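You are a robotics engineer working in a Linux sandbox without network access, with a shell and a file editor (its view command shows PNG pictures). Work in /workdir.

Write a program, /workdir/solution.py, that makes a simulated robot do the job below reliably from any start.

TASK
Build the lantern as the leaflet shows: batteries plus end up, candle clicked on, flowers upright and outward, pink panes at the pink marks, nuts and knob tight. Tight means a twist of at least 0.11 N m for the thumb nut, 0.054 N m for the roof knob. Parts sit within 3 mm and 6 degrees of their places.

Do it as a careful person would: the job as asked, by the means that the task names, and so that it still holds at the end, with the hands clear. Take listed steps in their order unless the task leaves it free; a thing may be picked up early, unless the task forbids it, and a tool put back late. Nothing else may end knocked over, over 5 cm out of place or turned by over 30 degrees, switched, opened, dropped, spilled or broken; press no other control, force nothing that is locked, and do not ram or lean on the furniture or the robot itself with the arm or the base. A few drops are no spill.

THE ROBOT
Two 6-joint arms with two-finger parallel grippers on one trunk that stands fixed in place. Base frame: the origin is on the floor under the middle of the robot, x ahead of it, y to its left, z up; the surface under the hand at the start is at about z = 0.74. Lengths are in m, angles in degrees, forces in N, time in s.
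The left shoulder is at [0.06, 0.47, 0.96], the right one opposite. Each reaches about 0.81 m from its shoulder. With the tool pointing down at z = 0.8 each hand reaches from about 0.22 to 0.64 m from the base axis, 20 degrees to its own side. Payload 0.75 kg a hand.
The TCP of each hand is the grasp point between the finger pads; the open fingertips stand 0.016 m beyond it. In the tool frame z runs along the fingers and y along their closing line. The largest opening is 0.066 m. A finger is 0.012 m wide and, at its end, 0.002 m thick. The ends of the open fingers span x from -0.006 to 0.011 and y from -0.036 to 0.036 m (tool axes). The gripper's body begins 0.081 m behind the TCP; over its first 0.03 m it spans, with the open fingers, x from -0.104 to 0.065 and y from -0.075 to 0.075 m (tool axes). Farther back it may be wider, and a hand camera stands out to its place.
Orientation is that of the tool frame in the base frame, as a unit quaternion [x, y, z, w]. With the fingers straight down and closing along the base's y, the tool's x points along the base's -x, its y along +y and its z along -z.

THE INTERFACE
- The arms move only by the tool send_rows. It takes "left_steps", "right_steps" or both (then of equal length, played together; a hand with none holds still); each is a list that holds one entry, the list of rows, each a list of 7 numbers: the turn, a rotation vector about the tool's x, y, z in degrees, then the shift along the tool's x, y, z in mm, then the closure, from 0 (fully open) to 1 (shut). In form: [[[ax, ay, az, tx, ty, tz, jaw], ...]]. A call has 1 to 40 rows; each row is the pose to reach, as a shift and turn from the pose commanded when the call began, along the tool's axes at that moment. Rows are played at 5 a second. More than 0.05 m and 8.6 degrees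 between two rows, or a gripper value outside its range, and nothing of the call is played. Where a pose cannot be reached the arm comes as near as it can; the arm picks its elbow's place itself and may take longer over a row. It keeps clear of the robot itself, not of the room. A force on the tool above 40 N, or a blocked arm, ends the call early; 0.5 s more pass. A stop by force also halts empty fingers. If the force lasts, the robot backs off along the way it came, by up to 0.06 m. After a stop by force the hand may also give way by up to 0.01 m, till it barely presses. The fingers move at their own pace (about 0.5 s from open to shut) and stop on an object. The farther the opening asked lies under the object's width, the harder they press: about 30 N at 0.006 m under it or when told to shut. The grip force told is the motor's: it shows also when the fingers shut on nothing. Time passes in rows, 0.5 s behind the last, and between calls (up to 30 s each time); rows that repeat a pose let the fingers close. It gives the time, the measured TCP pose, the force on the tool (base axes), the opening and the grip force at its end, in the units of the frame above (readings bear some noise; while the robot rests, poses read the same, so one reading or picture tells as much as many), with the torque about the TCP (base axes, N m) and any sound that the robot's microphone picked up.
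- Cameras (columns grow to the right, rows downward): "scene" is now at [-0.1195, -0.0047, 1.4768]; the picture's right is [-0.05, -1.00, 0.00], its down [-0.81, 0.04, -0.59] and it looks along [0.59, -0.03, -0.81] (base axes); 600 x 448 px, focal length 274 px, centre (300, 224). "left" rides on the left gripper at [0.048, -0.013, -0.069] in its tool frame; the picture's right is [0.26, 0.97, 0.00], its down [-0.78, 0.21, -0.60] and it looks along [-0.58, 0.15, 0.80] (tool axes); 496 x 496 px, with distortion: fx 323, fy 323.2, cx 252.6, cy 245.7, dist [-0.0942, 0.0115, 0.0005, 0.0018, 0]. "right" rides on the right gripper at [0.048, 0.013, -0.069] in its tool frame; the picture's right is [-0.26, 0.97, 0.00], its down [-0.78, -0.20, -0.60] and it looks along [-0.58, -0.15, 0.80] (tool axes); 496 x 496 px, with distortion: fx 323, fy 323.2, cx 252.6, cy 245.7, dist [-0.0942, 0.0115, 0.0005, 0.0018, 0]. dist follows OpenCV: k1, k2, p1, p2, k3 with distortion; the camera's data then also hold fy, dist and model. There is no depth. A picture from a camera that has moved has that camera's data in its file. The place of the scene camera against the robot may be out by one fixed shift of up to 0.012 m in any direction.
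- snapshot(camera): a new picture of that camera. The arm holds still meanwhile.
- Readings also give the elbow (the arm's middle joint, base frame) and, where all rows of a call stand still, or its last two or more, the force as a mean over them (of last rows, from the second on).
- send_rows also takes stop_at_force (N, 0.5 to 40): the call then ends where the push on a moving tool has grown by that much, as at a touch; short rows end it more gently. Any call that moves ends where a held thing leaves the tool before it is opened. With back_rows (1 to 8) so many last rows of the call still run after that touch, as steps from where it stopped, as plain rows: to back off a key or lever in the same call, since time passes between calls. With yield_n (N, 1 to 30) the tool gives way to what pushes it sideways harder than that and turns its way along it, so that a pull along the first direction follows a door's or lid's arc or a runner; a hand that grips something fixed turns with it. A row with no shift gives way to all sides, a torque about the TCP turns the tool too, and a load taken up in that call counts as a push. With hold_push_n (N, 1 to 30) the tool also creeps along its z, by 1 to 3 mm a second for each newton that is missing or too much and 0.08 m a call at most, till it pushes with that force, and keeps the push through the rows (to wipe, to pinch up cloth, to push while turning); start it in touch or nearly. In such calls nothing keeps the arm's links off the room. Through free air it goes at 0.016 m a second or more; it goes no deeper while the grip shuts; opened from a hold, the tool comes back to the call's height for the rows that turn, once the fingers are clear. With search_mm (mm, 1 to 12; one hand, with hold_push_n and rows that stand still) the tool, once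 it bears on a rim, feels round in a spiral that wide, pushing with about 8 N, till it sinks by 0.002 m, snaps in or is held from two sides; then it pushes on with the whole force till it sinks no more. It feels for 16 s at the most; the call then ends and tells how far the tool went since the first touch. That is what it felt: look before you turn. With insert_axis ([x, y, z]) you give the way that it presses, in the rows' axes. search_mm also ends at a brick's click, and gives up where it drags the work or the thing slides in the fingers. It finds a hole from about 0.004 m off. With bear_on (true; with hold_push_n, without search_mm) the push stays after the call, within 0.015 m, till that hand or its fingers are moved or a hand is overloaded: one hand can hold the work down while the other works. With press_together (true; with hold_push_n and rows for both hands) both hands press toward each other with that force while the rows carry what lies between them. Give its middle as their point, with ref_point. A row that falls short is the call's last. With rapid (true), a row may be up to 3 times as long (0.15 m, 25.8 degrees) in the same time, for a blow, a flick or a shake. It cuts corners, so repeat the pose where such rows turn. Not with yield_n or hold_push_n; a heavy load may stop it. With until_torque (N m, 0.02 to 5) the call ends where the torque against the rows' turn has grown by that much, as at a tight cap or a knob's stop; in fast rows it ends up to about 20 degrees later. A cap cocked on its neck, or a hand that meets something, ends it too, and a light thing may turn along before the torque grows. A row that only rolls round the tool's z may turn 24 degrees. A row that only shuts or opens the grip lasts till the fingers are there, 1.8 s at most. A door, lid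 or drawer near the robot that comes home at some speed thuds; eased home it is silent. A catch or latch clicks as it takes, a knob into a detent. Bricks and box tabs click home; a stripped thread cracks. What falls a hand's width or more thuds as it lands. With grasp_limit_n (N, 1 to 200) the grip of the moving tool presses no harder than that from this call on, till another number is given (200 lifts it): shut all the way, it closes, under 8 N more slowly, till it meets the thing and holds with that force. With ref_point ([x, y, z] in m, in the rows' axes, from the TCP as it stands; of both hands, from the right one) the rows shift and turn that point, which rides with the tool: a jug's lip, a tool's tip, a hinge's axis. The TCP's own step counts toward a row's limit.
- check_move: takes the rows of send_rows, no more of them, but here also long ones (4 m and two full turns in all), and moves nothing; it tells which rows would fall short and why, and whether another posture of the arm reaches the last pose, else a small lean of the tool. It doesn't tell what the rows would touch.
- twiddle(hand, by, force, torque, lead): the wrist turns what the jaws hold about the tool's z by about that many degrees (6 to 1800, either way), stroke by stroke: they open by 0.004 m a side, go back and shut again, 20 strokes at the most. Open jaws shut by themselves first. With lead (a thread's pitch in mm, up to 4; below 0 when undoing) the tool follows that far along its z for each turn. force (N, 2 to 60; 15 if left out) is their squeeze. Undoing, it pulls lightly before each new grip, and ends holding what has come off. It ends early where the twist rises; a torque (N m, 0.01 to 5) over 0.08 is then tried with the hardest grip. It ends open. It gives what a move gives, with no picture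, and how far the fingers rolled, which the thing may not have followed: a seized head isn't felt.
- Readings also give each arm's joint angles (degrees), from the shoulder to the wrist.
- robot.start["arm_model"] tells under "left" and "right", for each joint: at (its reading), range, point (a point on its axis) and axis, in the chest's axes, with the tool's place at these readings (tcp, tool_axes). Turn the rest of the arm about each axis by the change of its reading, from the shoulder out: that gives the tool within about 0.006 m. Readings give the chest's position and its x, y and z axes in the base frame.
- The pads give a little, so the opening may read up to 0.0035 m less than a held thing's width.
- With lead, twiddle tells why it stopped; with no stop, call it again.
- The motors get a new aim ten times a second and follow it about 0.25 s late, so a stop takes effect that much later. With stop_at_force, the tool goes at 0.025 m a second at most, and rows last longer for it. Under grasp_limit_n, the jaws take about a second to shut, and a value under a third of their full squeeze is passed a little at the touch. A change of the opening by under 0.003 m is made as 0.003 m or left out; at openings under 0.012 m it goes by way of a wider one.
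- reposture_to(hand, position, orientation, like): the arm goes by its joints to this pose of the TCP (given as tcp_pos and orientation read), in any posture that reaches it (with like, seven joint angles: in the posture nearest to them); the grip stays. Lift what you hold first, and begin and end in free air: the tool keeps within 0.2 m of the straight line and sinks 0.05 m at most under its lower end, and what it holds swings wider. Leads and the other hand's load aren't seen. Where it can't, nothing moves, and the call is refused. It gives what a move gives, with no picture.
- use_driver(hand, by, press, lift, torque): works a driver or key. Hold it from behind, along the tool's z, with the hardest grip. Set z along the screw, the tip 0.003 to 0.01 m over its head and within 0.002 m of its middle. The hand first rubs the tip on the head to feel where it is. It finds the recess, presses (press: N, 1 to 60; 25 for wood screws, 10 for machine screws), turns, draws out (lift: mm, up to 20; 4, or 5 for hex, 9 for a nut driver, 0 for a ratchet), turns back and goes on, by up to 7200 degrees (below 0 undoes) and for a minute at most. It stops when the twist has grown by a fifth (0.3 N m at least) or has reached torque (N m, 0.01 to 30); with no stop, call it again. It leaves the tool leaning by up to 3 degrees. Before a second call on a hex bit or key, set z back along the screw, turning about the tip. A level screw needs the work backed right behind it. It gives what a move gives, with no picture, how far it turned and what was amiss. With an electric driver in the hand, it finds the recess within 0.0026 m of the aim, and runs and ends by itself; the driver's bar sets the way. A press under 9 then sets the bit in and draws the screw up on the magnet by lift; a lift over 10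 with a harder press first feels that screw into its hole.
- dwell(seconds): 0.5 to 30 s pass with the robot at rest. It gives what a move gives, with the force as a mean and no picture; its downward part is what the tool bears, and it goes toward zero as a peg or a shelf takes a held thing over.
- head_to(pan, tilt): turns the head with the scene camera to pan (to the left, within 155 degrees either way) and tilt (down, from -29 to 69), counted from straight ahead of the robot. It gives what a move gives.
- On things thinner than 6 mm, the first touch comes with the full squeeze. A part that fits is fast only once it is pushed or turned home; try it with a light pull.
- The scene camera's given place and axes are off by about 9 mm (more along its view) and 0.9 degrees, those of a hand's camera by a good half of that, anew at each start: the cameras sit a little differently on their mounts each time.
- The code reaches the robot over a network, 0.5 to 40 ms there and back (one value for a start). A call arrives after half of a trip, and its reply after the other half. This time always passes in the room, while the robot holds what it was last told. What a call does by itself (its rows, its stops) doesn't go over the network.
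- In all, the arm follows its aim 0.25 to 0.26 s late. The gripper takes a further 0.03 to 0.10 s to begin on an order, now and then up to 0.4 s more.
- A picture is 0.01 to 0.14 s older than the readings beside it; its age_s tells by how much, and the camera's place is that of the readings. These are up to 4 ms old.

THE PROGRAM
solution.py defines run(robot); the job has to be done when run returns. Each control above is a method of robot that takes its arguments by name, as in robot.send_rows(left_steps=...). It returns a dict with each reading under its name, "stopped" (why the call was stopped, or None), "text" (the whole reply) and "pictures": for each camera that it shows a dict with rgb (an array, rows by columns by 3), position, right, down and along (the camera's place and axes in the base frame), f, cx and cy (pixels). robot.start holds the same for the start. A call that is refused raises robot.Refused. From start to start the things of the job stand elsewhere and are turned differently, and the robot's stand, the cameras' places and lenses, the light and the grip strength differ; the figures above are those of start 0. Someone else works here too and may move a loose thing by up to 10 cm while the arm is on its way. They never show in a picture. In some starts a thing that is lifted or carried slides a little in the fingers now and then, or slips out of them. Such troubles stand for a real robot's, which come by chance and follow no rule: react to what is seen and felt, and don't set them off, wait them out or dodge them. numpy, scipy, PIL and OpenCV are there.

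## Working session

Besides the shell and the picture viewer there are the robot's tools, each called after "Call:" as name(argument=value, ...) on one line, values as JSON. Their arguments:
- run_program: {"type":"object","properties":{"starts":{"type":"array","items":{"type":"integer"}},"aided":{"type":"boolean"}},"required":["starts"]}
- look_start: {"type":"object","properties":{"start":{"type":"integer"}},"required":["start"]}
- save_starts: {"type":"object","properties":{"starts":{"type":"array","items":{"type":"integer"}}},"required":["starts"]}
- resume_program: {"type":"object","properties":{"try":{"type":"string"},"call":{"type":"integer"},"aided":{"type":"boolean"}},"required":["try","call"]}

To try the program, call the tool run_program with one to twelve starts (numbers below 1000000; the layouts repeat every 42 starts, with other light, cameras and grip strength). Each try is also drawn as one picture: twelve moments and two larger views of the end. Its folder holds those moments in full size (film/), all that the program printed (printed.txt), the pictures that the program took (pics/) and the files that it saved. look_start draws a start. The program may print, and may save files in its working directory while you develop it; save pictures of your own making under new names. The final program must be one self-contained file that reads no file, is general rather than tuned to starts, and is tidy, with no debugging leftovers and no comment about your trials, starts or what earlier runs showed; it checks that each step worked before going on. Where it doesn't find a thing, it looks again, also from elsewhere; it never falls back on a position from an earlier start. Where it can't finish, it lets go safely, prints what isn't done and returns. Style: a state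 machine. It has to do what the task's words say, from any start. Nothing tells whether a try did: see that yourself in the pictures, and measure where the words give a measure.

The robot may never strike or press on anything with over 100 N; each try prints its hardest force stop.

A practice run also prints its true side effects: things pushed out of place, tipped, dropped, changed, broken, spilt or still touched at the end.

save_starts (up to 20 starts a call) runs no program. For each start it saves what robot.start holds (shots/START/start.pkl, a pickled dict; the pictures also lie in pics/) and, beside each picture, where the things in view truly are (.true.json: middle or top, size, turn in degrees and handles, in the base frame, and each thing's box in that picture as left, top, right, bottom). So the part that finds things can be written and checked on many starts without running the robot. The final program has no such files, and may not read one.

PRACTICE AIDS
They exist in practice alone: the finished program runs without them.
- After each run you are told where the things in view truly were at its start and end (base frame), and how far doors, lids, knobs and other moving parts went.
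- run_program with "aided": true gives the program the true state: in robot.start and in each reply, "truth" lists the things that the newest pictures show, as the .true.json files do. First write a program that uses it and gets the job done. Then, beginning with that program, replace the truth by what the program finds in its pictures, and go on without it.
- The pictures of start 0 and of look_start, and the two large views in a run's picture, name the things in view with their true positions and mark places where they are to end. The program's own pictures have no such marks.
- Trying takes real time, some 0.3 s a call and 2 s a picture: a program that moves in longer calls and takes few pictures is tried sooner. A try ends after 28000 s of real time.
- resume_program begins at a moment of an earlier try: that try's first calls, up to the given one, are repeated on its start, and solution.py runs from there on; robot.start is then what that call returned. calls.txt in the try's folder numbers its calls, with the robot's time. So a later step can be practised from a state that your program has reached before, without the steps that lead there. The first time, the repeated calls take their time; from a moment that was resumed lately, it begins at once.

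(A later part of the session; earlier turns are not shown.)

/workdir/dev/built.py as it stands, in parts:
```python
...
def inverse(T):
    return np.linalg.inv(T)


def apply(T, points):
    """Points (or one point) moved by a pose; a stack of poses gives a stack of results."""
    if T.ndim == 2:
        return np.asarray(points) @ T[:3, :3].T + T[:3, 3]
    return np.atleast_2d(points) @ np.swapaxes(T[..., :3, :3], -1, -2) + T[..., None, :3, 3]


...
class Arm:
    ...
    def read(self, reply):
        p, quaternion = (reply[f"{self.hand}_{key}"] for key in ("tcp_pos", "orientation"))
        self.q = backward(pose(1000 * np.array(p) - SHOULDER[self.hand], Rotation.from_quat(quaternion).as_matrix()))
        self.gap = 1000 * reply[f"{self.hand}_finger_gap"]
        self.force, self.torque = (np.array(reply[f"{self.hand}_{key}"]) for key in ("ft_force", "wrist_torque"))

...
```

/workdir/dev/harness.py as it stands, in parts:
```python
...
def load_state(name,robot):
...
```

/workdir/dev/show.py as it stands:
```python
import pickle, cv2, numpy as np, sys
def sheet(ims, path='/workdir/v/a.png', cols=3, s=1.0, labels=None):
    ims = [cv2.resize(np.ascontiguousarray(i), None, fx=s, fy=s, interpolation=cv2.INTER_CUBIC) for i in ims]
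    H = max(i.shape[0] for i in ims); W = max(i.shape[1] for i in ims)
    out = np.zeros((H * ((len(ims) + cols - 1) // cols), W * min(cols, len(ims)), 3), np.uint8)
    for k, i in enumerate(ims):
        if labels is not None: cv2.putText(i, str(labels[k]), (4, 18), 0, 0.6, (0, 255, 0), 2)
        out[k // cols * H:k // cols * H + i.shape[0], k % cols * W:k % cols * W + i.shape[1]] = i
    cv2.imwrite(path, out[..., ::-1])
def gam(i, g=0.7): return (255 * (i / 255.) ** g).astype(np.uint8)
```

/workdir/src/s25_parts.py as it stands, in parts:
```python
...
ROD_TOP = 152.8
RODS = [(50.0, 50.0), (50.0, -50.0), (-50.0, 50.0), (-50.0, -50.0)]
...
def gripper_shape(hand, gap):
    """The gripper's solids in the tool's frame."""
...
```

View /workdir/v/a.jpg

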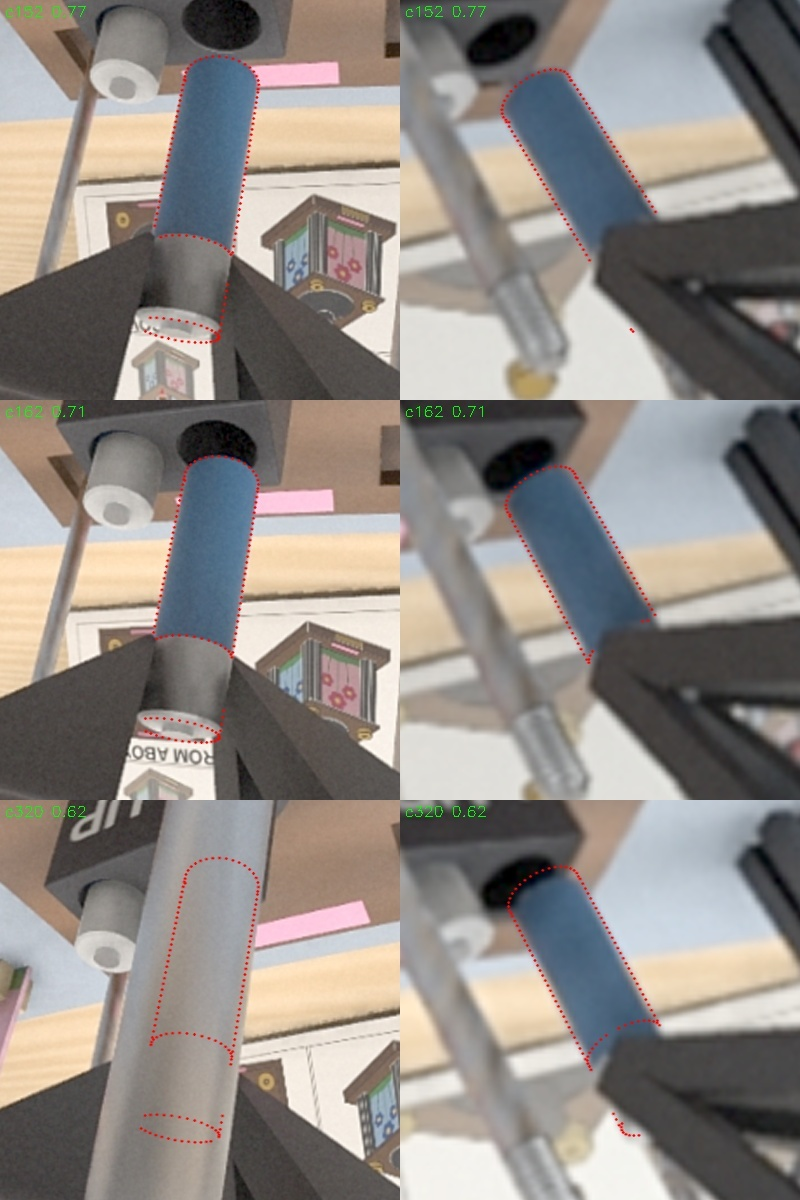

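```bash
cd /workdir/dev; sed -n '/^def gripper_shape/,/^FOREARM_SHAPE/p' ../src/s25_parts.py; sed -n '/^def clearance/,/^$/p' ../src/s20_shape.py; python - <<'E'
from harness import *
log=pickle.load(open('/workdir/runs/044_start101/log.pkl','rb'))
b=load_state('/workdir/runs/044_start101/ck145.pkl',None)
cell=b.cell; arm=cell.arms[0]
for ck,z in ((145,186),(187,225),(226,269),(270,312),(313,330)):
    b=load_state(f'/workdir/runs/044_start101/ck{ck}.pkl',None); cell=b.cell; arm=cell.arms[0]
    for n,name,r,k in log:
        if ck<n<=z and 'left_steps' in k and r['left_ft_force'][2]>9:
            arm.read(r); T=arm.tool; sh=gripper_shape('left',13)
            out=[]
            for x,y in RODS:
                pts=np.array([[x,y,h] for h in np.arange(60,ROD_TOP+.1,1.0)]); Q=apply(inverse(T)@cell.base.pose,pts)
                d=sh.distance(Q) if hasattr(sh,'distance') else None
                i=d.argmin(); out.append((round(float(d[i]),1),int(pts[i,2]),Q[i].round(0)))
            print(n,'tool z',T[:3,2],'x',T[:3,0],T[:3,3],r['left_ft_force'],r['left_wrist_torque'],min(out,key=lambda o:o[0]))
E
```

```text
def gripper_shape(hand, gap):
    """The gripper's solids in the tool's frame."""
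    key = hand, round(gap * 5) / 5
    if key not in GRIPPERS:
        if len(GRIPPERS) > 80:
            GRIPPERS.clear()
        shape = GRIPPERS[key] = Shape()
        for side in (-1, 1):
            def finger(points):
                return (np.array(points, float) + (0, key[1] / 2, 0)) * (1, side, 1)
            shape.solid(finger([(x, y, FINGERTIP) for x in (-1.7, 8.3) for y in (0, 1.8)]
                               + [(x, y, -51) for x in (-26, 21.5) for y in (6.6, 31)]))
            shape.solid(finger(np.vstack([cuboid((-28, 23), (6.6, 31), (-51, -56)), cuboid((-17, 17), (2, 28), (-82,))])), 7)
        side = -1 if hand == "left" else 1
        shape.solid(np.vstack([cuboid((-16, 16), (-75, 75), (-81, -102)), cuboid((-37,), (-25, 25), (-89, -102)),
                               cuboid((28,), (-32, 32), (-95, -102))]), 7)
        shape.solid(cuboid((-39, 16), (-26, 26), (-133, -102)), 10)
        shape.solid(np.vstack([ring(0, 0, z, 38, 8) for z in (-133, -215)]), 12)
        shape.solid([(x, y, z) for x, z in ((-104, -93), (-120, -118), (-85, -137), (-39, -130), (-39, -113)) for y in (-26, 26)], 8)
        shape.solid([(x, side * y, z) for x, z in ((16, -88), (46, -69), (65, -80), (65, -90), (50, -102), (16, -102))
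                     for y in (0, 27)], 8)
    return GRIPPERS[key]


def finger_edges(gap):
    """The edges of the fingers that their own camera sees."""
    shape = Shape()
    a, b, c, apex = (-1.62, -0.08, 15.6), (8.2, 0.04, 15.8), (8.2, 1.71, 15.8), (1.9, 1.86, -1.84)
    for side in (-1, 1):
        for ends in ((a, b), (a, (-20.14, 5.06, -36.1)), (b, (18.09, 5.55, -36.1)), (c, (18.51, 24.72, -36.1)),
                     (apex, (8.63, 5.32, -36.1)), (apex, (-10.28, 5.17, -36.1))):
            shape.line(*(np.array(ends) + (0, gap / 2, 0)) * (1, side, 1))
    return shape


def forearm_shape():
    shape = Shape()
    shape.solid(cuboid((0, FOREARM), (-34, 34), (-28, 28)), 15)
    return shape


def base_shape():
    """The lantern's base with its pockets, pink marks and rods."""
    shape = Shape(3.0)
    shape.box(0, 0, 0, DECK, 150, 150)
    shape.loop(square(0, 0, DECK, 25, 43))
    for side in (-1, 1):
        shape.loop(square(side * 67, 0, DECK + 0.2, 10, 50))
    for x, y in RODS:
        shape.loop(square(x, y, DECK, 23.4, 23.4))
        shape.barrel(x, y, DECK, ROD_TOP - 1.5, 2.95, rims=(False, False))
        shape.circle(x, y, ROD_TOP, 1.9)
    return shape


def racks_shape():
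    """What is fixed to the mat, and the mat's outline."""
    shape = Shape(2.5)
    shape.box(-150, 0, 0, 13.5, 30, 84)
    for side in (-1, 1):
        shape.circle(-150, side * 25, 13.5, 7.7)
        shape.box(-90, 300 + side * 51.5, 0, 14, 94, 17, edges=False)
    for x, y in STANDS:
        shape.box(x, y, 0, 15.5, 21, 69.5, edges=False)
    shape.step = 6.0
    shape.loop(square((MAT[0] + MAT[1]) / 2, (MAT[2] + MAT[3]) / 2, 0, MAT[1] - MAT[0], MAT[3] - MAT[2]))
    return shape


def stand_shape():
    """Two bars with a slot for a pane between them."""
    shape = Shape(2.0)
    for side in (-1, 1):
        shape.box(side * 6.5, 0, 0, 16, 8.7, 70.3)
    return shape


def ground_shape():
    shape = Shape()
    shape.solid(cuboid(MAT[:2], MAT[2:], (TABLE, 0)), 1e3)
    shape.solid(cuboid((-500, 500), (WALL, 900), (TABLE - 200, TABLE)), 1e4)
    return shape


def leaflet_shape():
    """A board that leans back from its foot, and the room behind it."""
    shape = Shape(8.0)
    face = [(0, -212, TABLE), (0, 212, TABLE), (145, 212, 255), (145, -212, 255)]
    shape.solid(face + [(200, y, TABLE) for y in (-212, 212)], 20)
    shape.loop(np.array(face, float))
    return shape


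def holder_shape():
    shape = Shape(1.5, "dark")
    shape.box(0, 0, 0, 6, 21.5, 40.5)
    shape.barrel(0, 0, 6, 9, 27, outline=False)
    shape.box(0, 0, 9, 45.8, 21.8, 40.8)
    for y in (-BORE, BORE):
        shape.circle(0, y, 45.8, 7.8)
    return shape


def battery_shape():
    shape = Shape(1.2, "navy")
    shape.barrel(0, 0, 0, 35, 7)
    shape.colour = "silver"
    shape.barrel(0, 0, 35, 49, 7, rims=(False, True))
    return shape


def candle_shape():
    shape = Shape(2.0, "cream")
    shape.barrel(0, 0, 0, 63.3, 27)
    shape.barrel(0, 0, 63.3, 66, 27, 23.7, rims=(False, True), outline=False)
    shape.colour = "amber"
    shape.barrel(0, 0, 71, 85, 4.4, 0.8, rims=(False, False))
    return shape


def post_shape():
    shape = Shape(2.0, "dark")
    shape.box(0, 0, 0, 120, 22, 22, edges=False)
    outline = np.vstack([apply(pose(R=rot_z(k * np.pi / 2)), [(11, -11, 0), (11, -2.4, 0), (6, -2.4, 0), (6, 2.4, 0), (11, 2.4, 0)])
                         for k in range(4)])
    for z in (0, 120):
        shape.loop(outline + (0, 0, z))
        shape.circle(0, 0, z, 3.6)
    shape.step = 4.0
    for corner in outline[::5]:
        shape.line(corner, corner + (0, 0, 120))
    return shape


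def pane_shape(colour):
    """The flowers are on the face toward -x."""
    shape = Shape(3.0, colour)
    shape.box(0, 0, 0, 113, 3, 87)
    return shape


def frame_shape():
    shape = Shape(3.0, "brown")
    for k, outline in itertools.product(range(4), ([(36, -15), (36, 15), (66, 15), (66, -15)], [(36, 15), (15, 36), (15, 66), (66, 66), (66, 15)])):
        shape.solid(apply(pose(R=rot_z(k * np.pi / 2)), [(x, y, z) for x, y in outline for z in (0, 6)]), 8)
    for z in (0, 6):
        shape.loop(square(0, 0, z, 132, 132))
        shape.circle(0, 0, z, 36)
        for x, y in RODS:
            shape.circle(x, y, z, 3.6)
    return shape


def nut_shape():
    shape = Shape(1.2, "brass")
    shape.barrel(0, 0, 0, 3, 6.4, rims=(True, False))
    shape.barrel(0, 0, 3, 12, 11.3)
    for z in (0, 12):
        shape.circle(0, 0, z, 3.15)
    return shape


def roof_shape():
    shape = Shape(2.0, "dark")
    shape.barrel(0, 0, 0, 5.6, 35, rims=(True, False), outline=False)
    shape.barrel(0, 0, 5.6, 7.8, 46, outline=False)
    shape.barrel(0, 0, 7.8, 27.8, 46, 13.7, rims=(False, False))
    shape.barrel(0, 0, 27.8, 46, 13.7)
    shape.barrel(0, 0, 46, 54, 2.9, rims=(False, False))
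    return shape


def knob_shape():
    shape = Shape(1.2, "brass")
    shape.barrel(0, 0, 0, 2, 7, rims=(True, False))
    shape.barrel(0, 0, 2, 12, 12.8)
    for z0, z1, r0, r1 in ((12, 14.6, 11, 9.6), (14.6, 16.7, 9.6, 5.6), (16.7, 17.5, 5.6, 1.5)):
        shape.barrel(0, 0, z0, z1, r0, r1, rims=(False, False))
    shape.circle(0, 0, 0, 3)
    return shape


class Kind:
    """A kind of part: its shape, how often it repeats about its z axis, the ways it rests and the ways to hold it.

    Each way to rest is a tilt, in degrees, after a turn about the part's axis.
    """

    def __init__(self, name, shape, turns, middle, rests=((0, 0),)):
        self.name, self.shape, self.turns, self.middle = name, shape, turns, np.array([0, 0, middle])
        self.rests = [rot_y(tilt * DEG) @ rot_z(turn * DEG) for tilt, turn in rests]
        self.colours = list(dict.fromkeys(patch[0] for patch in shape.patches))
        self.radius = length(shape.skin - self.middle).max()
        self.tools, self.widths, self.costs = np.zeros((0, 4, 4)), np.zeros(0), np.zeros(0)
        low = shape.skin[shape.skin[:, 2] < 0.1]
        self.foot = low[[np.argmax(low @ (np.cos(a), np.sin(a), 0)) for a in (np.arange(4) + 0.4) * np.pi / 2]].astype(float)

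    def hold(self, width, points, pitches, heading=0, cost=0.0, short=0.0, roll=0):
        """Adds the grips that have the pads at one of the points, or short of it, and leave the rest of the part alone."""
        k, pitch, roll = combinations(range(len(points)), np.array(pitches) * DEG, np.array([roll, roll + 180]) * DEG)
        R = aimed(heading * DEG, pitch, roll)
        tools = pose(np.array(points)[k] - R @ (PAD + short * UP), R)
        tools = tools[clearance(gripper_shape("left", width + 6), tools, [(self.shape, np.eye(4))], 3.0) > 1.5]
        lever_arm = length(apply(tools, PAD)[:, 0, :2])
        self.tools = np.vstack([self.tools, tools])
        self.widths = np.r_[self.widths, np.full(len(tools), width)]
        self.costs = np.r_[self.costs, cost + 0.01 * lever_arm]
        return self

    def variants(self, T):
        """The poses that look the same as T; for a round part the first has its y axis level."""
        first = np.arctan2(T[2, 1], T[2, 0]) if self.turns > 4 and T[2, 2] < 0.999 else 0
        return T @ pose(R=rot_z(first + np.arange(self.turns) * 2 * np.pi / self.turns))


def on_axis(*heights):
    return [(0, 0, z) for z in heights]


ROUND = 24
ANY_WAY = (0, 0), (90, 0), (180, 0)
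FOREARM_SHAPE = forearm_shape()
def clearance(shape, poses, things, enough=25.0):
    """The least gap between the shape, at each of the poses, and the things [(shape, pose)]; at most enough."""
    poses = np.reshape(poses, (-1, 4, 4))
    gap = np.full(len(poses), enough)
    middles = apply(poses, np.array([s[2] for s in shape.solids]))
    radii = np.array([s[3] for s in shape.solids])
    for other, place in things:
        theirs = apply(place, np.array([s[2] for s in other.solids]))
        rough = length(middles[:, :, None] - theirs) - radii[:, None] - np.array([s[3] for s in other.solids])
        if rough.min() >= enough:
            continue
        T = inverse(place) @ poses
        back = inverse(T)
        for i, j in zip(*np.nonzero(rough.min(0) < enough)):
            mine, solid = shape.solids[i], other.solids[j]
            k = np.flatnonzero((rough[:, i, j] < gap) & (gap > -1))
            k = k[(apply(T[k], mine[2])[:, 0] @ solid[0][:, :3].T + solid[0][:, 3]).max(1) - mine[3] < gap[k]]
            if len(k):
                gap[k] = np.minimum.reduce([gap[k], depth_of(mine[1], solid[0], T[k]), depth_of(solid[1], mine[0], back[k])])
    return gapTraceback (most recent call last):
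  File "<stdin>", line 14, in <module>
AttributeError: 'NoneType' object has no attribute 'argmin'
```

```bash
cd /workdir/dev; cat > near.py <<'E'
from harness import *
def sdist(sh,Q):
    D=np.array([(Q@s[0][:,:3].T+s[0][:,3]).max(1) for s in sh.solids]); return D.min(0),D.argmin(0)
if __name__=='__main__':
  log=pickle.load(open('/workdir/runs/044_start101/log.pkl','rb'))
  for ck,z in ((145,186),(187,225),(226,269),(270,312),(313,330)):
    b=load_state(f'/workdir/runs/044_start101/ck{ck}.pkl',None); cell=b.cell; arm=cell.arms[0]
    for n,name,r,k in log:
        if ck<n<=z and 'left_steps' in k and r['left_ft_force'][2]>9:
            arm.read(r); T=arm.tool; sh=gripper_shape('left',13)
            out=[]
            for x,y in RODS:
                pts=np.array([[x,y,h] for h in np.arange(60,ROD_TOP+.1,1.0)]); Q=apply(inverse(T)@cell.base.pose,pts)
                d,w=sdist(sh,Q)
                i=d.argmin(); out.append((round(float(d[i]),1),int(w[i]),(x,y),int(pts[i,2]),Q[i].round(0)))
            print(n,'tool z',T[:3,2],'x',T[:3,0],T[:3,3],r['left_ft_force'],r['left_wrist_torque'],min(out,key=lambda o:o[0]))
E
python near.py
```

```text
159 tool z [ 0.57 -0.34 -0.74] x [-0.64  0.38 -0.67] [ -5.15   8.81 107.76] [-5.6, 4.3, 11.8] [0.26, 0.42, 0.04] (-0.7, 3, (-50.0, 50.0), 152, array([ 16.,  10., -73.]))
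167 tool z [ 0.58 -0.34 -0.74] x [-0.63  0.38 -0.67] [ -4.38   9.37 108.02] [-7.0, 6.0, 12.0] [0.22, 0.31, -0.01] (-0.0, 3, (-50.0, 50.0), 152, array([ 16.,  10., -74.]))
174 tool z [ 0.58 -0.34 -0.74] x [-0.63  0.38 -0.67] [ -4.91   8.8  107.91] [-5.4, 2.6, 15.1] [0.38, 0.47, 0.07] (-1.1, 3, (-50.0, 50.0), 152, array([ 15.,  11., -73.]))
184 tool z [ 0.58 -0.34 -0.74] x [-0.63  0.38 -0.68] [ -3.59  11.04 107.92] [-6.6, 7.3, 13.0] [0.18, 0.39, 0.0] (1.5, 3, (-50.0, 50.0), 152, array([ 15.,   8., -74.]))
199 tool z [ 0.47 -0.47 -0.75] x [-0.52  0.54 -0.66] [ -1.28   8.55 107.22] [-3.2, 3.2, 14.1] [0.32, 0.46, -0.17] (2.1, 1, (-50.0, 50.0), 152, array([ 17.,  -7., -75.]))
208 tool z [ 0.47 -0.47 -0.75] x [-0.52  0.54 -0.66] [ -0.64   8.86 107.45] [-3.3, 4.6, 14.3] [0.24, 0.54, -0.17] (1.7, 1, (-50.0, 50.0), 152, array([ 17.,  -8., -75.]))
216 tool z [ 0.46 -0.46 -0.75] x [-0.52  0.55 -0.66] [ -2.84   7.64 106.97] [-7.8, 7.8, 11.2] [0.28, 0.33, -0.09] (3.7, 1, (-50.0, 50.0), 152, array([ 17.,  -6., -74.]))
223 tool z [ 0.47 -0.47 -0.75] x [-0.52  0.54 -0.66] [ -1.11   7.32 107.29] [-4.7, 4.7, 15.4] [0.3, 0.47, -0.18] (2.6, 1, (-50.0, 50.0), 152, array([ 18.,  -7., -75.]))
238 tool z [ 0.47 -0.47 -0.75] x [-0.52  0.54 -0.67] [ -0.98   7.71 107.63] [-4.0, 5.0, 14.9] [0.3, 0.5, -0.21] (2.7, 1, (-50.0, 50.0), 152, array([ 17.,  -7., -75.]))
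246 tool z [ 0.46 -0.47 -0.75] x [-0.52  0.54 -0.66] [ -1.09   8.05 107.2 ] [-3.9, 3.5, 13.4] [0.34, 0.4, -0.12] (2.2, 1, (-50.0, 50.0), 152, array([ 17.,  -7., -74.]))
255 tool z [ 0.45 -0.48 -0.75] x [-0.54  0.53 -0.66] [ -1.05   8.01 107.05] [-7.3, 7.3, 13.5] [0.22, 0.28, -0.13] (1.5, 1, (-50.0, 50.0), 152, array([ 17.,  -8., -74.]))
283 tool z [ 0.59 -0.35 -0.73] x [-0.62  0.38 -0.68] [ -2.11   6.81 108.72] [-1.1, -0.4, 14.5] [0.48, 0.59, 0.02] (-0.6, 3, (-50.0, 50.0), 152, array([ 15.,  10., -73.]))
292 tool z [ 0.58 -0.34 -0.74] x [-0.63  0.38 -0.67] [ -1.05   7.91 108.16] [-5.8, 5.2, 14.1] [0.28, 0.47, -0.07] (0.4, 3, (-50.0, 50.0), 152, array([ 16.,   9., -74.]))
301 tool z [ 0.59 -0.34 -0.73] x [-0.63  0.38 -0.68] [  0.35   7.24 108.43] [-4.4, 4.9, 14.6] [0.31, 0.56, -0.06] (0.4, 3, (-50.0, 50.0), 152, array([ 17.,   9., -75.]))
309 tool z [ 0.58 -0.33 -0.74] x [-0.64  0.38 -0.67] [ -0.82   7.73 107.48] [-5.1, 3.1, 9.6] [0.21, 0.38, 0.04] (-0.3, 3, (-50.0, 50.0), 152, array([ 16.,  10., -74.]))
310 tool z [ 0.59 -0.34 -0.73] x [-0.63  0.38 -0.68] [  0.58   6.46 108.57] [-3.5, 2.0, 16.9] [0.44, 0.6, 0.01] (-0.3, 3, (-50.0, 50.0), 152, array([ 17.,  10., -75.]))
327 tool z [ 0.45 -0.47 -0.76] x [-0.53  0.54 -0.65] [ -0.48   6.12 106.93] [-2.4, 1.9, 14.7] [0.36, 0.43, -0.14] (2.7, 1, (-50.0, 50.0), 152, array([ 17.,  -7., -74.]))
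```

```bash
cd /workdir/runs; sed -n '160,245p' 044_start86/printed.txt | cut -c1-190
```

```text
[271] inspect corner post
  seen [ 65. 210.  60.] [('post', 67, 78, 2, 0), ('post', 67, 78, 2, 0), ('post', 68, 70, 2, 0), ('post', 49, 58, 2, 0)]
[277] plan corner post
[277] pick corner post
  before grasp 0.75 174 [ 0.32 -0.47 -0.02 -0.03  0.01 -0.49]
  approach miss [ 0.14 -0.72 -1.42]
  gap 21.2 of 22.0
  in hand [0.78] [ 0.08  0.2   0.52  1.25 -0.07  0.54] wide [{'r': None, 'b': None}] [-0.23  0.06  0.05]
[286] plan corner post
[286] set_down corner post
  in hand [0.78] [-0.97 -0.03 -0.08 -0.64 -0.13 -0.27] wide [{'r': None, 'b': None}] [-0.23  0.06  0.05]
  hover miss [-0.47  0.57 -2.84] [ 0.41 -1.98  0.  ]
[297] inspect corner post
  seen [-175. -110.   60.] [('post', 79, 30, 2, 0), ('post', 79, 38, 2, 0), ('post', 79, 30, 2, 0), ('post', 33, 36, 1, 0)]
Trouble: the corner post is not where it was
[305] recover corner post
[305] search corner post
  seen [-28.   0.  33.] [('post', 20, 29, 0, 0), ('post', 22, 23, 1, 89), ('post', 18, 20, 0, 0), ('post', 21, 0, 1, 0)]
  seen [-180. -108.   11.] [('post', 81, 38, 3, 0), ('post', 81, 38, 3, 0), ('post', 25, 52, 1, 0), ('post', 21, 25, 1, 89)]
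  seen [ -80. -276.   11.] [('post', 58, 0, 1, 1), ('post', 37, 0, 1, 0), ('post', 19, 15, 0, 89), ('post', 15, 0, 0, 89)]
  seen [  40. -268.   11.] []
  seen [-172.  -24.   11.] [('post', 27, 40, 0, 89), ('post', 24, 35, 0, 90), ('post', 24, 26, 0, 89), ('post', 24, 27, 0, 89)]
  seen [-172. -228.   11.] [('post', 37, 11, 1, 0), ('post', 20, 14, 1, 90), ('post', 20, 13, 1, 89), ('post', 15, 13, 0, 0)]
  seen [-76. 232.  11.] [('post', 46, 37, 1, 89), ('post', 46, 38, 1, 89), ('post', 45, 37, 1, 90), ('post', 45, 38, 1, 90)]
  seen [-184.  108.   11.] [('post', 12, 74, 0, 90), ('post', 12, 71, 0, 90), ('post', 9, 21, 0, 89), ('post', 12, 0, 0, 1)]
  seen [-24.   0.  33.] [('post', 29, 0, 1, 0), ('post', 19, 23, 0, 0), ('post', 19, 18, 1, 0), ('post', 20, 1, 0, 89)]
  seen [-176. -244.   11.] [('post', 17, 13, 0, 0), ('post', 15, 17, 0, 89), ('post', 14, 17, 0, 89), ('post', 10, 0, 0, 0)]
  seen [ -28. -268.   11.] [('post', 37, 0, 1, 0), ('post', 36, 0, 1, 0), ('post', 9, 29, 0, 89), ('post', 14, 0, 0, 89)]
  seen [-24.  -4.  33.] [('post', 26, 56, 1, 0), ('post', 20, 29, 1, 0), ('post', 23, 19, 0, 89), ('post', 22, 19, 0, 90)]
  seen [-180. -108.   11.] [('post', 81, 38, 3, 0), ('post', 81, 38, 3, 0), ('post', 25, 52, 1, 0), ('post', 21, 25, 1, 89)]
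  seen [-180.  108.   11.] [('post', 20, 3, 0, 90), ('post', 19, 0, 0, 89), ('post', 12, 4, 0, 0), ('post', 12, 0, 0, 1)]
  seen [-172.  -24.   11.] [('post', 23, 26, 1, 0), ('post', 24, 18, 0, 90), ('post', 23, 18, 0, 89), ('post', 15, 0, 0, 0)]
  seen [-76. 232.  11.] [('post', 43, 0, 3, 89), ('post', 42, 0, 3, 91), ('post', 33, 0, 1, 90), ('post', 33, 0, 1, 89)]
  seen [-252. -120.    0.] [('post', 37, 2, 2, 90), ('post', 18, 31, 0, 89), ('post', 24, 2, 1, 89), ('post', 23, 0, 0, 89)]
  seen [-24.  -4.  33.] [('post', 26, 56, 1, 0), ('post', 20, 29, 1, 0), ('post', 23, 19, 0, 89), ('post', 22, 19, 0, 90)]
  seen [-180. -108.   11.] [('post', 81, 38, 3, 0), ('post', 81, 38, 3, 0), ('post', 25, 52, 1, 0), ('post', 21, 25, 1, 89)]
  seen [24. 16. 33.] [('post', 30, 0, 1, 0), ('post', 29, 0, 1, 0), ('post', 23, 0, 1, 0), ('post', 24, 0, 0, 90)]
  seen [-156.  -48.   11.] [('post', 22, 29, 0, 90), ('post', 22, 26, 0, 0), ('post', 21, 22, 0, 0), ('post', 16, 2, 0, 0)]
  seen [ -80. -276.   11.] [('post', 31, 25, 1, 0), ('post', 23, 23, 1, 0), ('post', 25, 22, 1, 89), ('post', 25, 22, 1, 90)]
  seen [-24.   0.  33.] [('post', 23, 46, 1, 0), ('post', 22, 32, 1, 0), ('post', 27, 0, 1, 89), ('post', 22, 0, 0, 90)]
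  seen [28.  4. 33.] [('post', 27, 18, 1, 90), ('post', 27, 12, 1, 89), ('post', 25, 0, 1, 0), ('post', 25, 0, 1, 0)]
  seen [-24.   0.  33.] [('post', 34, 20, 2, 89), ('post', 34, 13, 1, 89), ('post', 27, 14, 0, 89), ('post', 26, 14, 0, 90)]
  seen [-164.  196.   11.] [('post', 10, 62, 0, 1), ('post', 10, 20, 0, 89), ('post', 8, 19, 0, 90), ('post', 10, 0, 0, 0)]
  seen [-152.  -48.   11.] [('post', 26, 42, 1, 89), ('post', 22, 30, 0, 0), ('post', 23, 23, 0, 0), ('post', 24, 7, 0, 0)]
  seen [28.  4. 33.] [('post', 19, 14, 1, 0), ('post', 24, 0, 1, 0), ('post', 22, 0, 0, 0), ('post', 5, 5, 0, 90)]
  seen [-148.  100.   11.] [('post', 13, 48, 1, 0), ('post', 15, 9, 1, 89), ('post', 15, 9, 1, 90), ('post', 9, 16, 0, 89)]
  seen [-152.  -48.   11.] [('post', 26, 42, 1, 89), ('post', 22, 30, 0, 0), ('post', 23, 23, 0, 0), ('post', 24, 7, 0, 0)]
  seen [-76. 232.  11.] [('post', 43, 0, 3, 89), ('post', 42, 0, 3, 91), ('post', 33, 0, 1, 89), ('post', 33, 0, 1, 90)]
  seen [28.  4. 33.] [('post', 19, 14, 1, 0), ('post', 24, 0, 1, 0), ('post', 22, 0, 0, 0), ('post', 5, 5, 0, 90)]
  seen [-168.  192.   11.] [('post', 9, 69, 0, 0), ('post', 12, 62, 0, 0), ('post', 9, 19, 0, 0), ('post', 9, 19, 0, 89)]
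  seen [-20.  -8.  33.] [('post', 33, 19, 1, 90), ('post', 33, 19, 1, 89), ('post', 22, 0, 1, 0), ('post', 24, 0, 0, 89)]
  seen [-180. -108.   11.] [('post', 81, 38, 3, 0), ('post', 81, 38, 3, 0), ('post', 25, 52, 1, 0), ('post', 21, 25, 1, 89)]
  seen [-252. -204.    0.] [('post', 13, 42, 0, 0), ('post', 27, 0, 0, 90), ('post', 21, 9, 1, 6), ('post', 25, 0, 0, 89)]
  seen [-152.  -48.   11.] [('post', 26, 42, 1, 89), ('post', 22, 30, 0, 0), ('post', 23, 23, 0, 0), ('post', 24, 7, 0, 0)]
  seen [-252. -132.    0.] [('post', 27, 13, 1, 4), ('post', 17, 12, 0, 0), ('post', 17, 5, 0, 90), ('post', 17, 4, 0, 89)]
  seen [-20.  -8.  33.] [('post', 22, 11, 0, 89), ('post', 24, 0, 1, 89), ('post', 24, 0, 1, 90), ('post', 20, 0, 1, 0)]
  seen [-180. -108.   11.] [('post', 81, 38, 3, 0), ('post', 81, 38, 3, 0), ('post', 25, 52, 1, 0), ('post', 21, 25, 1, 89)]
  seen [ 8. 36. 33.] [('post', 21, 62, 0, 0), ('post', 19, 30, 0, 0), ('post', 11, 0, 0, 90), ('post', 10, 0, 0, 89)]
  seen [-76. 232.  11.] [('post', 43, 0, 3, 89), ('post', 42, 0, 3, 91), ('post', 33, 0, 1, 89), ('post', 33, 0, 1, 90)]
  seen [-20.  -4.  33.] [('post', 15, 63, 0, 90), ('post', 23, 11, 0, 0), ('post', 25, 0, 0, 90), ('post', 23, 0, 0, 90)]
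  seen [-144.  104.   11.] [('post', 15, 29, 0, 0), ('post', 10, 31, 0, 90), ('post', 14, 16, 0, 90), ('post', 9, 13, 0, 89)]
  seen [-168.  192.   11.] [('post', 9, 69, 0, 0), ('post', 12, 62, 0, 0), ('post', 9, 19, 0, 0), ('post', 9, 19, 0, 89)]
  seen [-168.  192.   11.] [('post', 9, 69, 0, 0), ('post', 12, 62, 0, 0), ('post', 9, 19, 0, 0), ('post', 9, 19, 0, 89)]
  seen [-20.  -4.  33.] [('post', 17, 36, 1, 0), ('post', 28, 0, 1, 90), ('post', 28, 0, 1, 89), ('post', 18, 11, 0, 90)]
  seen [-168.  192.   11.] [('post', 9, 69, 0, 0), ('post', 12, 62, 0, 0), ('post', 9, 19, 0, 0), ('post', 9, 19, 0, 89)]
  seen [-20.   0.  33.] [('post', 36, 0, 2, 89), ('post', 35, 0, 2, 90), ('post', 29, 0, 0, 91), ('post', 29, 0, 0, 88)]
  seen [-180. -108.   11.] [('post', 81, 38, 3, 0), ('post', 81, 38, 3, 0), ('post', 25, 52, 1, 0), ('post', 21, 25, 1, 89)]
  seen [-252. -136.    0.] [('post', 19, 35, 0, 0), ('post', 18, 16, 0, 0), ('post', 20, 16, 1, 1), ('post', 13, 20, 0, 0)]
  seen [-252. -204.    0.] [('post', 15, 29, 0, 0), ('post', 14, 24, 0, 0), ('post', 16, 8, 0, 36), ('post', 12, 0, 0, 90)]
  seen [-76. 232.  11.] [('post', 42, 0, 3, 90), ('post', 42, 0, 3, 89), ('post', 33, 1, 1, 89), ('post', 26, 1, 1, 89)]
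  searched 26 28 ['corner post']
[418] choose corner post
  time 841 cpu 147
Trouble: found no corner post
[418] recover corner post
[418] search corner post
  seen [-20.  12.  33.] [('post', 32, 42, 1, 0), ('post', 28, 12, 1, 0), ('post', 27, 11, 1, 0), ('post', 30, 7, 1, 90)]
  seen [-184. -108.   11.] [('post', 83, 77, 3, 0), ('post', 83, 77, 3, 0), ('post', 46, 71, 2, 0), ('post', 27, 6, 0, 90)]
  searched 6 6 []
[440] choose corner post
  time 870 cpu 151
[440] inspect corner post
  seen [-175. -111.   60.] [('post', 79, 45, 2, 0), ('post', 79, 45, 2, 0), ('post', 79, 45, 2, 0), ('post', 39, 32, 1, 1)]
[448] plan corner post
[448] advance corner post
[448] choose 
```

```bash
cd /workdir/runs; sed -n '335,530p' 044_start86/printed.txt | cut -c1-150
```

```text
[591] pick corner post
  before grasp 0.72 135 [ 1.64  1.77  0.11 -0.53  0.13 -1.08]
  approach miss [-0.42 -0.22  0.25]
  gap 29.7 of 31.0
  in hand [0.59] [ 1.21  0.41 -0.88 -0.8  -0.37 -0.32] wide [{'r': None, 'b': None}] [ 1.72 -2.3  -0.1 ]
[600] plan corner post
  chain 1.76 place left 0.0
[600] place corner post
  in hand [0.5  0.65] [-0.09 -0.05 -1.35 -0.28  0.1  -0.25] wide [{'r': None, 'b': None}, {'r': 84, 'b': 71}] [ 1.76 -2.27 -0.09]
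  hover miss [-0.37  0.19 -0.55] [ 0.66 -0.4   0.  ]
  entered [  1.06  -0.07 -11.54]
  down 114.3 [ 0.72  1.39 -2.72]
  down 97.4 [0.15 0.59 0.32]
  down 80.5 [ 0.5   0.56 -0.08]
  down 63.6 [0.15 1.13 0.12]
  down 46.7 [ 0.7   1.   -0.78]
  down 29.8 [ 0.29  1.06 -1.61]
  down 12.9 [0.77 0.64 0.62]
  down -4.0 [ 2.58 -1.68  5.23]
  in hand [0.46 0.65] [-0.13  0.01 -0.01  0.01 -0.7  -0.01]  [{'r': None, 'b': None}, {'r': 83, 'b': 67}] [-0.56 -4.54  3.08]
  hover miss [-0.58  0.34  0.53] [0. 0. 0.]
  entered [-0.35  0.92 -7.45]
  down 114.3 [-0.14  0.56  0.65]
  down 97.4 [0.3  0.57 0.39]
  down 80.5 [0.32 0.1  0.89]
  down 63.6 [ 0.22  0.68 -0.83]
  down 46.7 [ 0.38 -0.16  1.95]
  down 29.8 [ 0.37 -0.05  1.04]
  down 12.9 [0.27 0.57 1.32]
  down -4.0 [ 2.57 -1.17  6.11]
  in hand [0.41 0.63] [-0.13  0.04 -0.39  0.39 -0.57  0.38]  [{'r': None, 'b': None}, {'r': 81, 'b': 69}] [-0.91 -5.09  3.14]
  hover miss [-0.52 -0.21 -0.94] [-0.47 -1.13  0.  ]
  entered [ 0.13 -0.43 -7.43]
  down 114.3 [ 0.09 -0.4   0.57]
  down 97.4 [-0.06  0.45 -2.26]
  down 80.5 [-0.15  0.88 -2.07]
  down 63.6 [-0.01  0.35  0.13]
  down 46.7 [-0.16  0.28 -0.48]
  down 29.8 [-0.28  0.97  0.9 ]
  down 12.9 [-0.16  0.03 -0.01]
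  down -4.0 [ 3.11 -2.55  7.5 ]
  in hand [0.43 0.61] [ 0.03  0.03 -0.14  0.37 -0.42  0.29]  [{'r': None, 'b': None}, {'r': 82, 'b': 68}] [-1.15 -5.33  3.18]
  hover miss [ 0.23  0.74 -0.52] [0. 0. 0.]
  entered [-0.49  0.98 -7.73]
  down 114.3 [-0.5   1.01 -2.03]
  down 97.4 [-0.09  1.05 -1.04]
  down 80.5 [-0.17  0.4  -0.24]
  down 63.6 [-0.21  0.49  0.14]
  down 46.7 [-0.09  0.44 -0.66]
  down 29.8 [0.03 0.55 0.03]
  down 12.9 [-0.06  0.3  -0.39]
  down -4.0 [ 2.98 -1.49  7.4 ]
Trouble: the corner post does not go in
[664] recover corner post
  in hand [0.54] [-12.14   0.31  15.36   0.75  -0.31   0.68] wide [{'r': None, 'b': None}] [-1.72 -5.78  3.2 ]
[665] plan corner post
  chain 4.16 place left 0.0
[665] place corner post
  in hand [0.54 0.28] [ 0.3   0.09 -0.    0.19  0.01  0.13]  [{'r': None, 'b': None}, {'r': 82, 'b': 68}] [-1.58 -5.89  3.19]
  hover miss [ 0.31 -0.07  2.46] [ 0.  0. -0.]
  entered [ 0.21  0.23 -1.5 ]
  entered [ 0.88 -0.61  0.14]
  entered [-2.58  1.39 -7.27]
  down 114.3 [-0.21  1.47 -0.55]
  down 97.4 [-0.74  1.74 -1.23]
  down 80.5 [-0.15  0.77  0.21]
  down 63.6 [-0.42  1.78 -0.21]
  down 46.7 [-0.04  1.44 -0.85]
  down 29.8 [ 0.29  0.86 -0.37]
  down 12.9 [-0.07  1.3  -0.51]
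  down -4.0 [ 3.87 -1.5   6.35]
  in hand [0.53 0.31] [-0.81  0.01 -0.83  0.15  1.23 -0.24] wide [{'r': None, 'b': None}, {'r': 81, 'b': 67}] [-1.66 -6.13  3.21]
  hover miss [ 0.2  -0.68 -0.56] [-1.15 -2.03  0.  ]
  entered [-0.51 -1.04 -6.86]
  down 114.3 [0.06 0.24 0.07]
  down 97.4 [ 0.42  0.62 -0.25]
  down 80.5 [ 0.24  1.01 -0.93]
  down 63.6 [ 0.11  0.48 -0.01]
  down 46.7 [ 0.01  1.76 -0.3 ]
  down 29.8 [0.17 1.67 0.  ]
  down 12.9 [0.44 0.85 0.6 ]
  down -4.0 [ 4.17 -1.79  7.6 ]
  in hand [0.45 0.61] [ 12.83  -0.31 -14.16   0.05   1.58  -0.3 ] wide [{'r': None, 'b': None}, {'r': 82, 'b': 69}] [-1.41 -6.19  3.13]
  hover miss [-0.29 -0.25  0.19] [ 1.06 -0.86  0.  ]
  entered [ 1.66  0.14 -2.47]
  entered [-0.57  1.5  -7.4 ]
  down 114.3 [ 0.94  0.94 -1.08]
  down 97.4 [ 0.76  0.82 -0.72]
  down 80.5 [0.13 0.34 0.76]
  down 63.6 [0.44 1.13 0.44]
  down 46.7 [0.18 1.22 0.11]
  down 29.8 [ 0.03  0.93 -1.73]
  down 12.9 [1.   0.33 1.35]
  down -4.0 [ 3.3  -1.49  6.2 ]
  in hand [0.6  0.63] [-0.47  0.13  0.51  0.26  0.19  0.35] wide [{'r': None, 'b': None}, {'r': 82, 'b': 69}] [-1.58 -7.1   3.88]
  hover miss [ 0.27 -0.16 -1.66] [-0.32 -0.42  0.  ]
  entered [ 0.98 -0.18 -6.07]
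  down 114.3 [ 0.46 -0.26  1.22]
  down 97.4 [ 0.15  0.48 -0.96]
  down 80.5 [ 0.99 -0.05  0.67]
  down 63.6 [0.09 0.61 0.33]
  down 46.7 [ 0.19  0.28 -0.52]
  down 29.8 [0.52 0.17 0.55]
  down 12.9 [-0.13  1.01 -0.72]
  down -4.0 [ 3.31 -1.42  6.36]
Trouble: the corner post does not go in
[735] recover corner post
  in hand [0.7] [ 0.48  0.11 -0.47  3.21  1.68  2.26] wide [{'r': None, 'b': None}] [-2.01 -7.88  4.42]
[736] plan corner post
  chain 6.04 place left 0.0
[736] place corner post
  in hand [0.73 0.52] [ 0.29 -0.3  -1.99 -0.11 -1.79  0.32] wide [{'r': None, 'b': None}, {'r': 86, 'b': 72}] [-2.32 -8.19  4.46]
  hover miss [-0.05 -0.01 -1.55] [ 0.18 -0.04  0.  ]
  entered [2.35 0.96 0.89]
  entered [ 0.83 -0.85  1.02]
  entered [-2.06  2.28 -4.65]
  down 114.3 [0.74 1.47 0.99]
  down 97.4 [0.77 1.23 0.24]
  down 80.5 [1.18 0.88 2.71]
  down 63.6 [ 3.72 -0.02  9.62]
  in hand [0.94 0.49] [-0.45  0.33  2.95 -0.63  1.71 -0.75] wide [{'r': None, 'b': None}, {'r': 88, 'b': 71}] [-2.78 -8.82  4.83]
  hover miss [-0.62  0.85 -0.51] [-1.23  0.8   0.  ]
  entered [-0.16  0.6  -4.61]
  down 114.3 [0.91 0.67 0.43]
  down 97.4 [1.17 0.55 1.38]
  down 80.5 [0.43 1.38 1.  ]
  down 63.6 [0.6  0.74 0.62]
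  down 46.7 [0.63 0.59 0.43]
  down 29.8 [0.59 0.63 1.43]
  down 12.9 [ 0.32  1.11 -0.31]
  down -4.0 [ 4.25 -0.89  5.68]
  in hand [0.83 0.5 ] [-0.66  0.08 -0.02 -1.14 -0.71 -0.43] wide [{'r': None, 'b': None}, {'r': 87, 'b': 71}] [ -2.85 -10.51   4.31]
  hover miss [-0.2   0.46  0.2 ] [-1.07 -0.35  0.  ]
  entered [ 0.32  0.3  -6.1 ]
  down 114.3 [0.53 0.47 0.15]
  down 97.4 [ 0.74  0.86 -0.61]
  down 80.5 [0.76 1.14 0.05]
  down 63.6 [0.91 0.64 0.9 ]
  down 46.7 [0.87 0.09 1.45]
  down 29.8 [0.65 0.46 0.16]
  down 12.9 [0.96 0.41 0.89]
  down -4.0 [ 3.04 -0.54  6.  ]
  in hand [0.75 0.49] [-0.63  0.09 -0.11 -0.85 -0.41 -0.57] wide [{'r': None, 'b': None}, {'r': 88, 'b': 72}] [ -3.2  -11.75   4.51]
  hover miss [-0.78  0.09 -1.58] [0. 0. 0.]
  entered [ 0.77 -0.09 -8.26]
  down 114.3 [ 0.97  0.23 -0.08]
  down 97.4 [1.16 0.63 0.69]
  down 80.5 [1.08 0.68 1.07]
  down 63.6 [1.22 0.88 0.91]
  down 46.7 [2.27 0.94 1.09]
  down 29.8 [1.89 0.31 1.23]
  down 12.9 [1.66 0.87 1.35]
Trouble: the corner post slipped out of the fingers
[803] recover corner post
[806] verify corner post
  seat (array([0.53]), array([-0.3 ,  0.14,  3.07, -0.64,  0.22,  8.08]))
  seat (array([0.36, 0.38]), array([-1.18, -0.52, 12.39, -0.09, -0.44, -0.98]))
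  seated [-1.18 -0.52 12.39 -0.09 -0.44 -0.98] base [ -3.57 -11.91   4.46]
Trouble: the corner post is not seated
[816] recover corner post
[816] search corner post
  searched 2 2 []
[824] choose corner post
  time 2036 cpu 185
[824] inspect corner post
  seen [ 49. -58.  88.] [('post', 70, 51, 2, 0), ('post', 51, 55, 2, 0), ('post', 45, 38, 2, 0), ('post', 29, 55, 0, 0)]
[830] plan corner post
  chain 2.04 place right 0.0
[830] pick corner post
  before grasp 0.77 158 [ 0.06 -0.5  -0.09 -0.27  0.1  -0.82]
  approach miss [-0.19 -0.41 -0.43]
  gap 21.2 of 22.0
  in hand [0.57] [-0.06  0.11  0.29  0.23  0.45 -0.94] wide [{'r': 75, 'b': 68}] [ -3.45 -11.86   4.45]
[840] plan corner post
  chain 1.08 place right 0.0
[840] place corner post
  in hand [0.58 0.68] [ 0.86  0.03 -0.96  0.5  -0.11 -0.22] wide [{'r': 82, 'b': 60}, {'r': 72, 'b': 60}] [ -3.44 -11.81   4.44]
  hover miss [ 0.01  0.21 -0.67] [0.14 0.91 0.  ]
  entered [ 0.28 -0.13 -6.  ]
  down 114.3 [-0.39  0.1   1.57]
  down 97.4 [ 0.17 -0.44  1.48]
  down 80.5 [-0.32  0.01  1.16]
  down 63.6 [-0.33  0.22  2.47]
  down 46.7 [-0.24 -0.9   1.36]
  down 29.8 [0.27 0.   1.77]
  down 12.9 [0.08 0.03 0.88]
  down -4.0 [ 0.6  -0.33  1.01]
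[863] verify corner post
  seat (array([0.62, 0.85]), array([ 0.53,  0.44,  0.46,  0.1 , -0.  , -1.33]))
  seated [ 0.53  0.44  0.46  0.1  -0.   -1.33] base [ -3.76 -12.     4.39]
[865] advance corner post
[865] choose 
  time 2132 cpu 189
[865] inspect corner post
  seen [ 65. 330.  60.] [('post', 72, 58, 2, 0), ('post', 72, 58, 2, 0), ('post', 69, 55, 2, 0), ('post', 21, 81, 0, 0)]
[873] plan corner post
```

```bash
cd /workdir/runs; grep -h "of 31.0" 04[234]_start*/printed.txt | sort | uniq -c; echo; grep -h "of 22.0" 04[234]_start*/printed.txt | sort | uniq -c; sed -n '/^ROUND = 24/,$p' ../src/s25_parts.py; echo; for d in 04[34]_start*; do awk -v d=$d '/^\[/{st=$0} /down -4.0/{ if ($0 ~ /\]/) {n=split($0,a,/[][ ]+/); z=a[n-1]; if (z+0>3.2) print d, st, $0}}' $d/printed.txt; done | cut -c1-120 | grep -v 044_start86
```

```text
      5   gap 29.6 of 31.0
     14   gap 29.7 of 31.0
      4   gap 29.8 of 31.0

     18   gap 21.0 of 22.0
     52   gap 21.1 of 22.0
     10   gap 21.2 of 22.0
     15   gap 21.3 of 22.0
      1   gap 21.4 of 22.0
ROUND = 24
ANY_WAY = (0, 0), (90, 0), (180, 0)
FOREARM_SHAPE = forearm_shape()
BASE = Kind("base", base_shape(), 2, 11)
STAND = Kind("stand", stand_shape(), 2, 8)
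HOLDER = (Kind("battery holder", holder_shape(), 2, 23, ((0, 0), (113, 0), (100, 90), (180, 0)))
          .hold(21.8, [(0, y, z) for y in (0, -12) for z in (30, 39)], range(-30, 91, 10), 90)
          .hold(40.8, on_axis(30, 39), range(0, 91, 10), 0).hold(54, on_axis(7.5), range(120, 181, 20), 90, 3))
BATTERY = (Kind("battery", battery_shape(), ROUND, 25, ANY_WAY).hold(14, on_axis(42), range(0, 141, 10), short=1)
           .hold(14, on_axis(25), range(30, 151, 10), cost=0.3, short=1.5).hold(14, on_axis(8), range(45, 181, 15), cost=0.5, short=1)
           .hold(49, on_axis(24.5), [90], cost=6, short=1, roll=90))
CANDLE = (Kind("candle", candle_shape(), ROUND, 35, ANY_WAY[:2]).hold(54, on_axis(52, 40), range(0, 131, 10))
          .hold(54, on_axis(15), range(90, 181, 15), cost=0.5))
POST = (Kind("corner post", post_shape(), 4, 60, ANY_WAY[:2]).hold(22, on_axis(108, 90), range(0, 101, 10))
        .hold(31, on_axis(108, 90), range(20, 101, 10), 45, 1.0).hold(22, on_axis(60, 25), range(45, 136, 15), cost=0.3))
PANES = [Kind(f"{colour} pane", pane_shape(colour), 1, 56, ())
         .hold(3, [(0, y, 103) for y in (-30, -15, 0, 15, 30)], range(-90, 91, 10), 90)
         .hold(3, [(0, y, z) for y in (-30, 30) for z in (80, 45)], range(-105, 106, 15), 90, 0.3) for colour in ("pink", "blue")]
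FRAME = Kind("top frame", frame_shape(), 4, 3).hold(30, [(-51, 0, 3)], range(-50, 51, 10), 90)
NUT = (Kind("thumb nut", nut_shape(), ROUND, 7, ANY_WAY).hold(22.6, on_axis(10), range(0, 61, 10))
       .hold(22.6, on_axis(7), range(75, 181, 15), cost=0.5).hold(12, on_axis(6), [90], cost=4, short=1, roll=90))
ROOF = Kind("roof", roof_shape(), ROUND, 15, ((0, 0), (130, 0))).hold(27.4, on_axis(39), range(0, 71, 10))
KNOB = (Kind("roof knob", knob_shape(), ROUND, 9, ANY_WAY).hold(25.4, on_axis(10), range(0, 61, 10))
        .hold(25.4, on_axis(7), range(75, 181, 15), cost=0.5).hold(17.5, on_axis(8.75), [90], cost=4, roll=90))


class Part:
    """One loose part: where it was last seen (None if lost), and whether it has been built in."""

    def __init__(self, kind, T):
        self.kind, self.shape, self.pose = kind, kind.shape, T
        self.built = kind is BASE

    @property
    def middle(self):
        return apply(self.pose, self.kind.middle)


def racked_parts():
    """The parts that come in their own stands on the mat."""
    return ([Part(POST, pose((65, 150 + 60 * k, 0))) for k in range(4)] + [Part(FRAME, pose((-90, 300, 14)))]
            + [Part(kind, pose((x + 0.4, y, 0), rot_y(-2.4 * DEG))) for kind, (x, y) in zip(PANES * 2, STANDS)])

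043_start75 [220] place candle   down -4.0 [ 2.91 -1.97  6.56]
043_start75 [655] place top frame   down -4.0 [ 0.87 -1.25  5.92]
043_start75 [698] place top frame   down -4.0 [1.43 0.73 7.05]
044_start101 [985] place top frame   down -4.0 [ 0.95 -2.5   6.05]
044_start101 [985] place top frame   down -4.0 [ 1.09 -0.66  6.61]
044_start101 [985] place top frame   down -4.0 [ 0.81 -0.62  6.3 ]
044_start101 [985] place top frame   down -4.0 [ 0.77 -0.66  6.23]
044_start110 [595] place top frame   down -4.0 [ 1.03 -1.41  6.89]
044_start96 [778] place top frame   down -4.0 [ 0.1  -1.    6.86]
```

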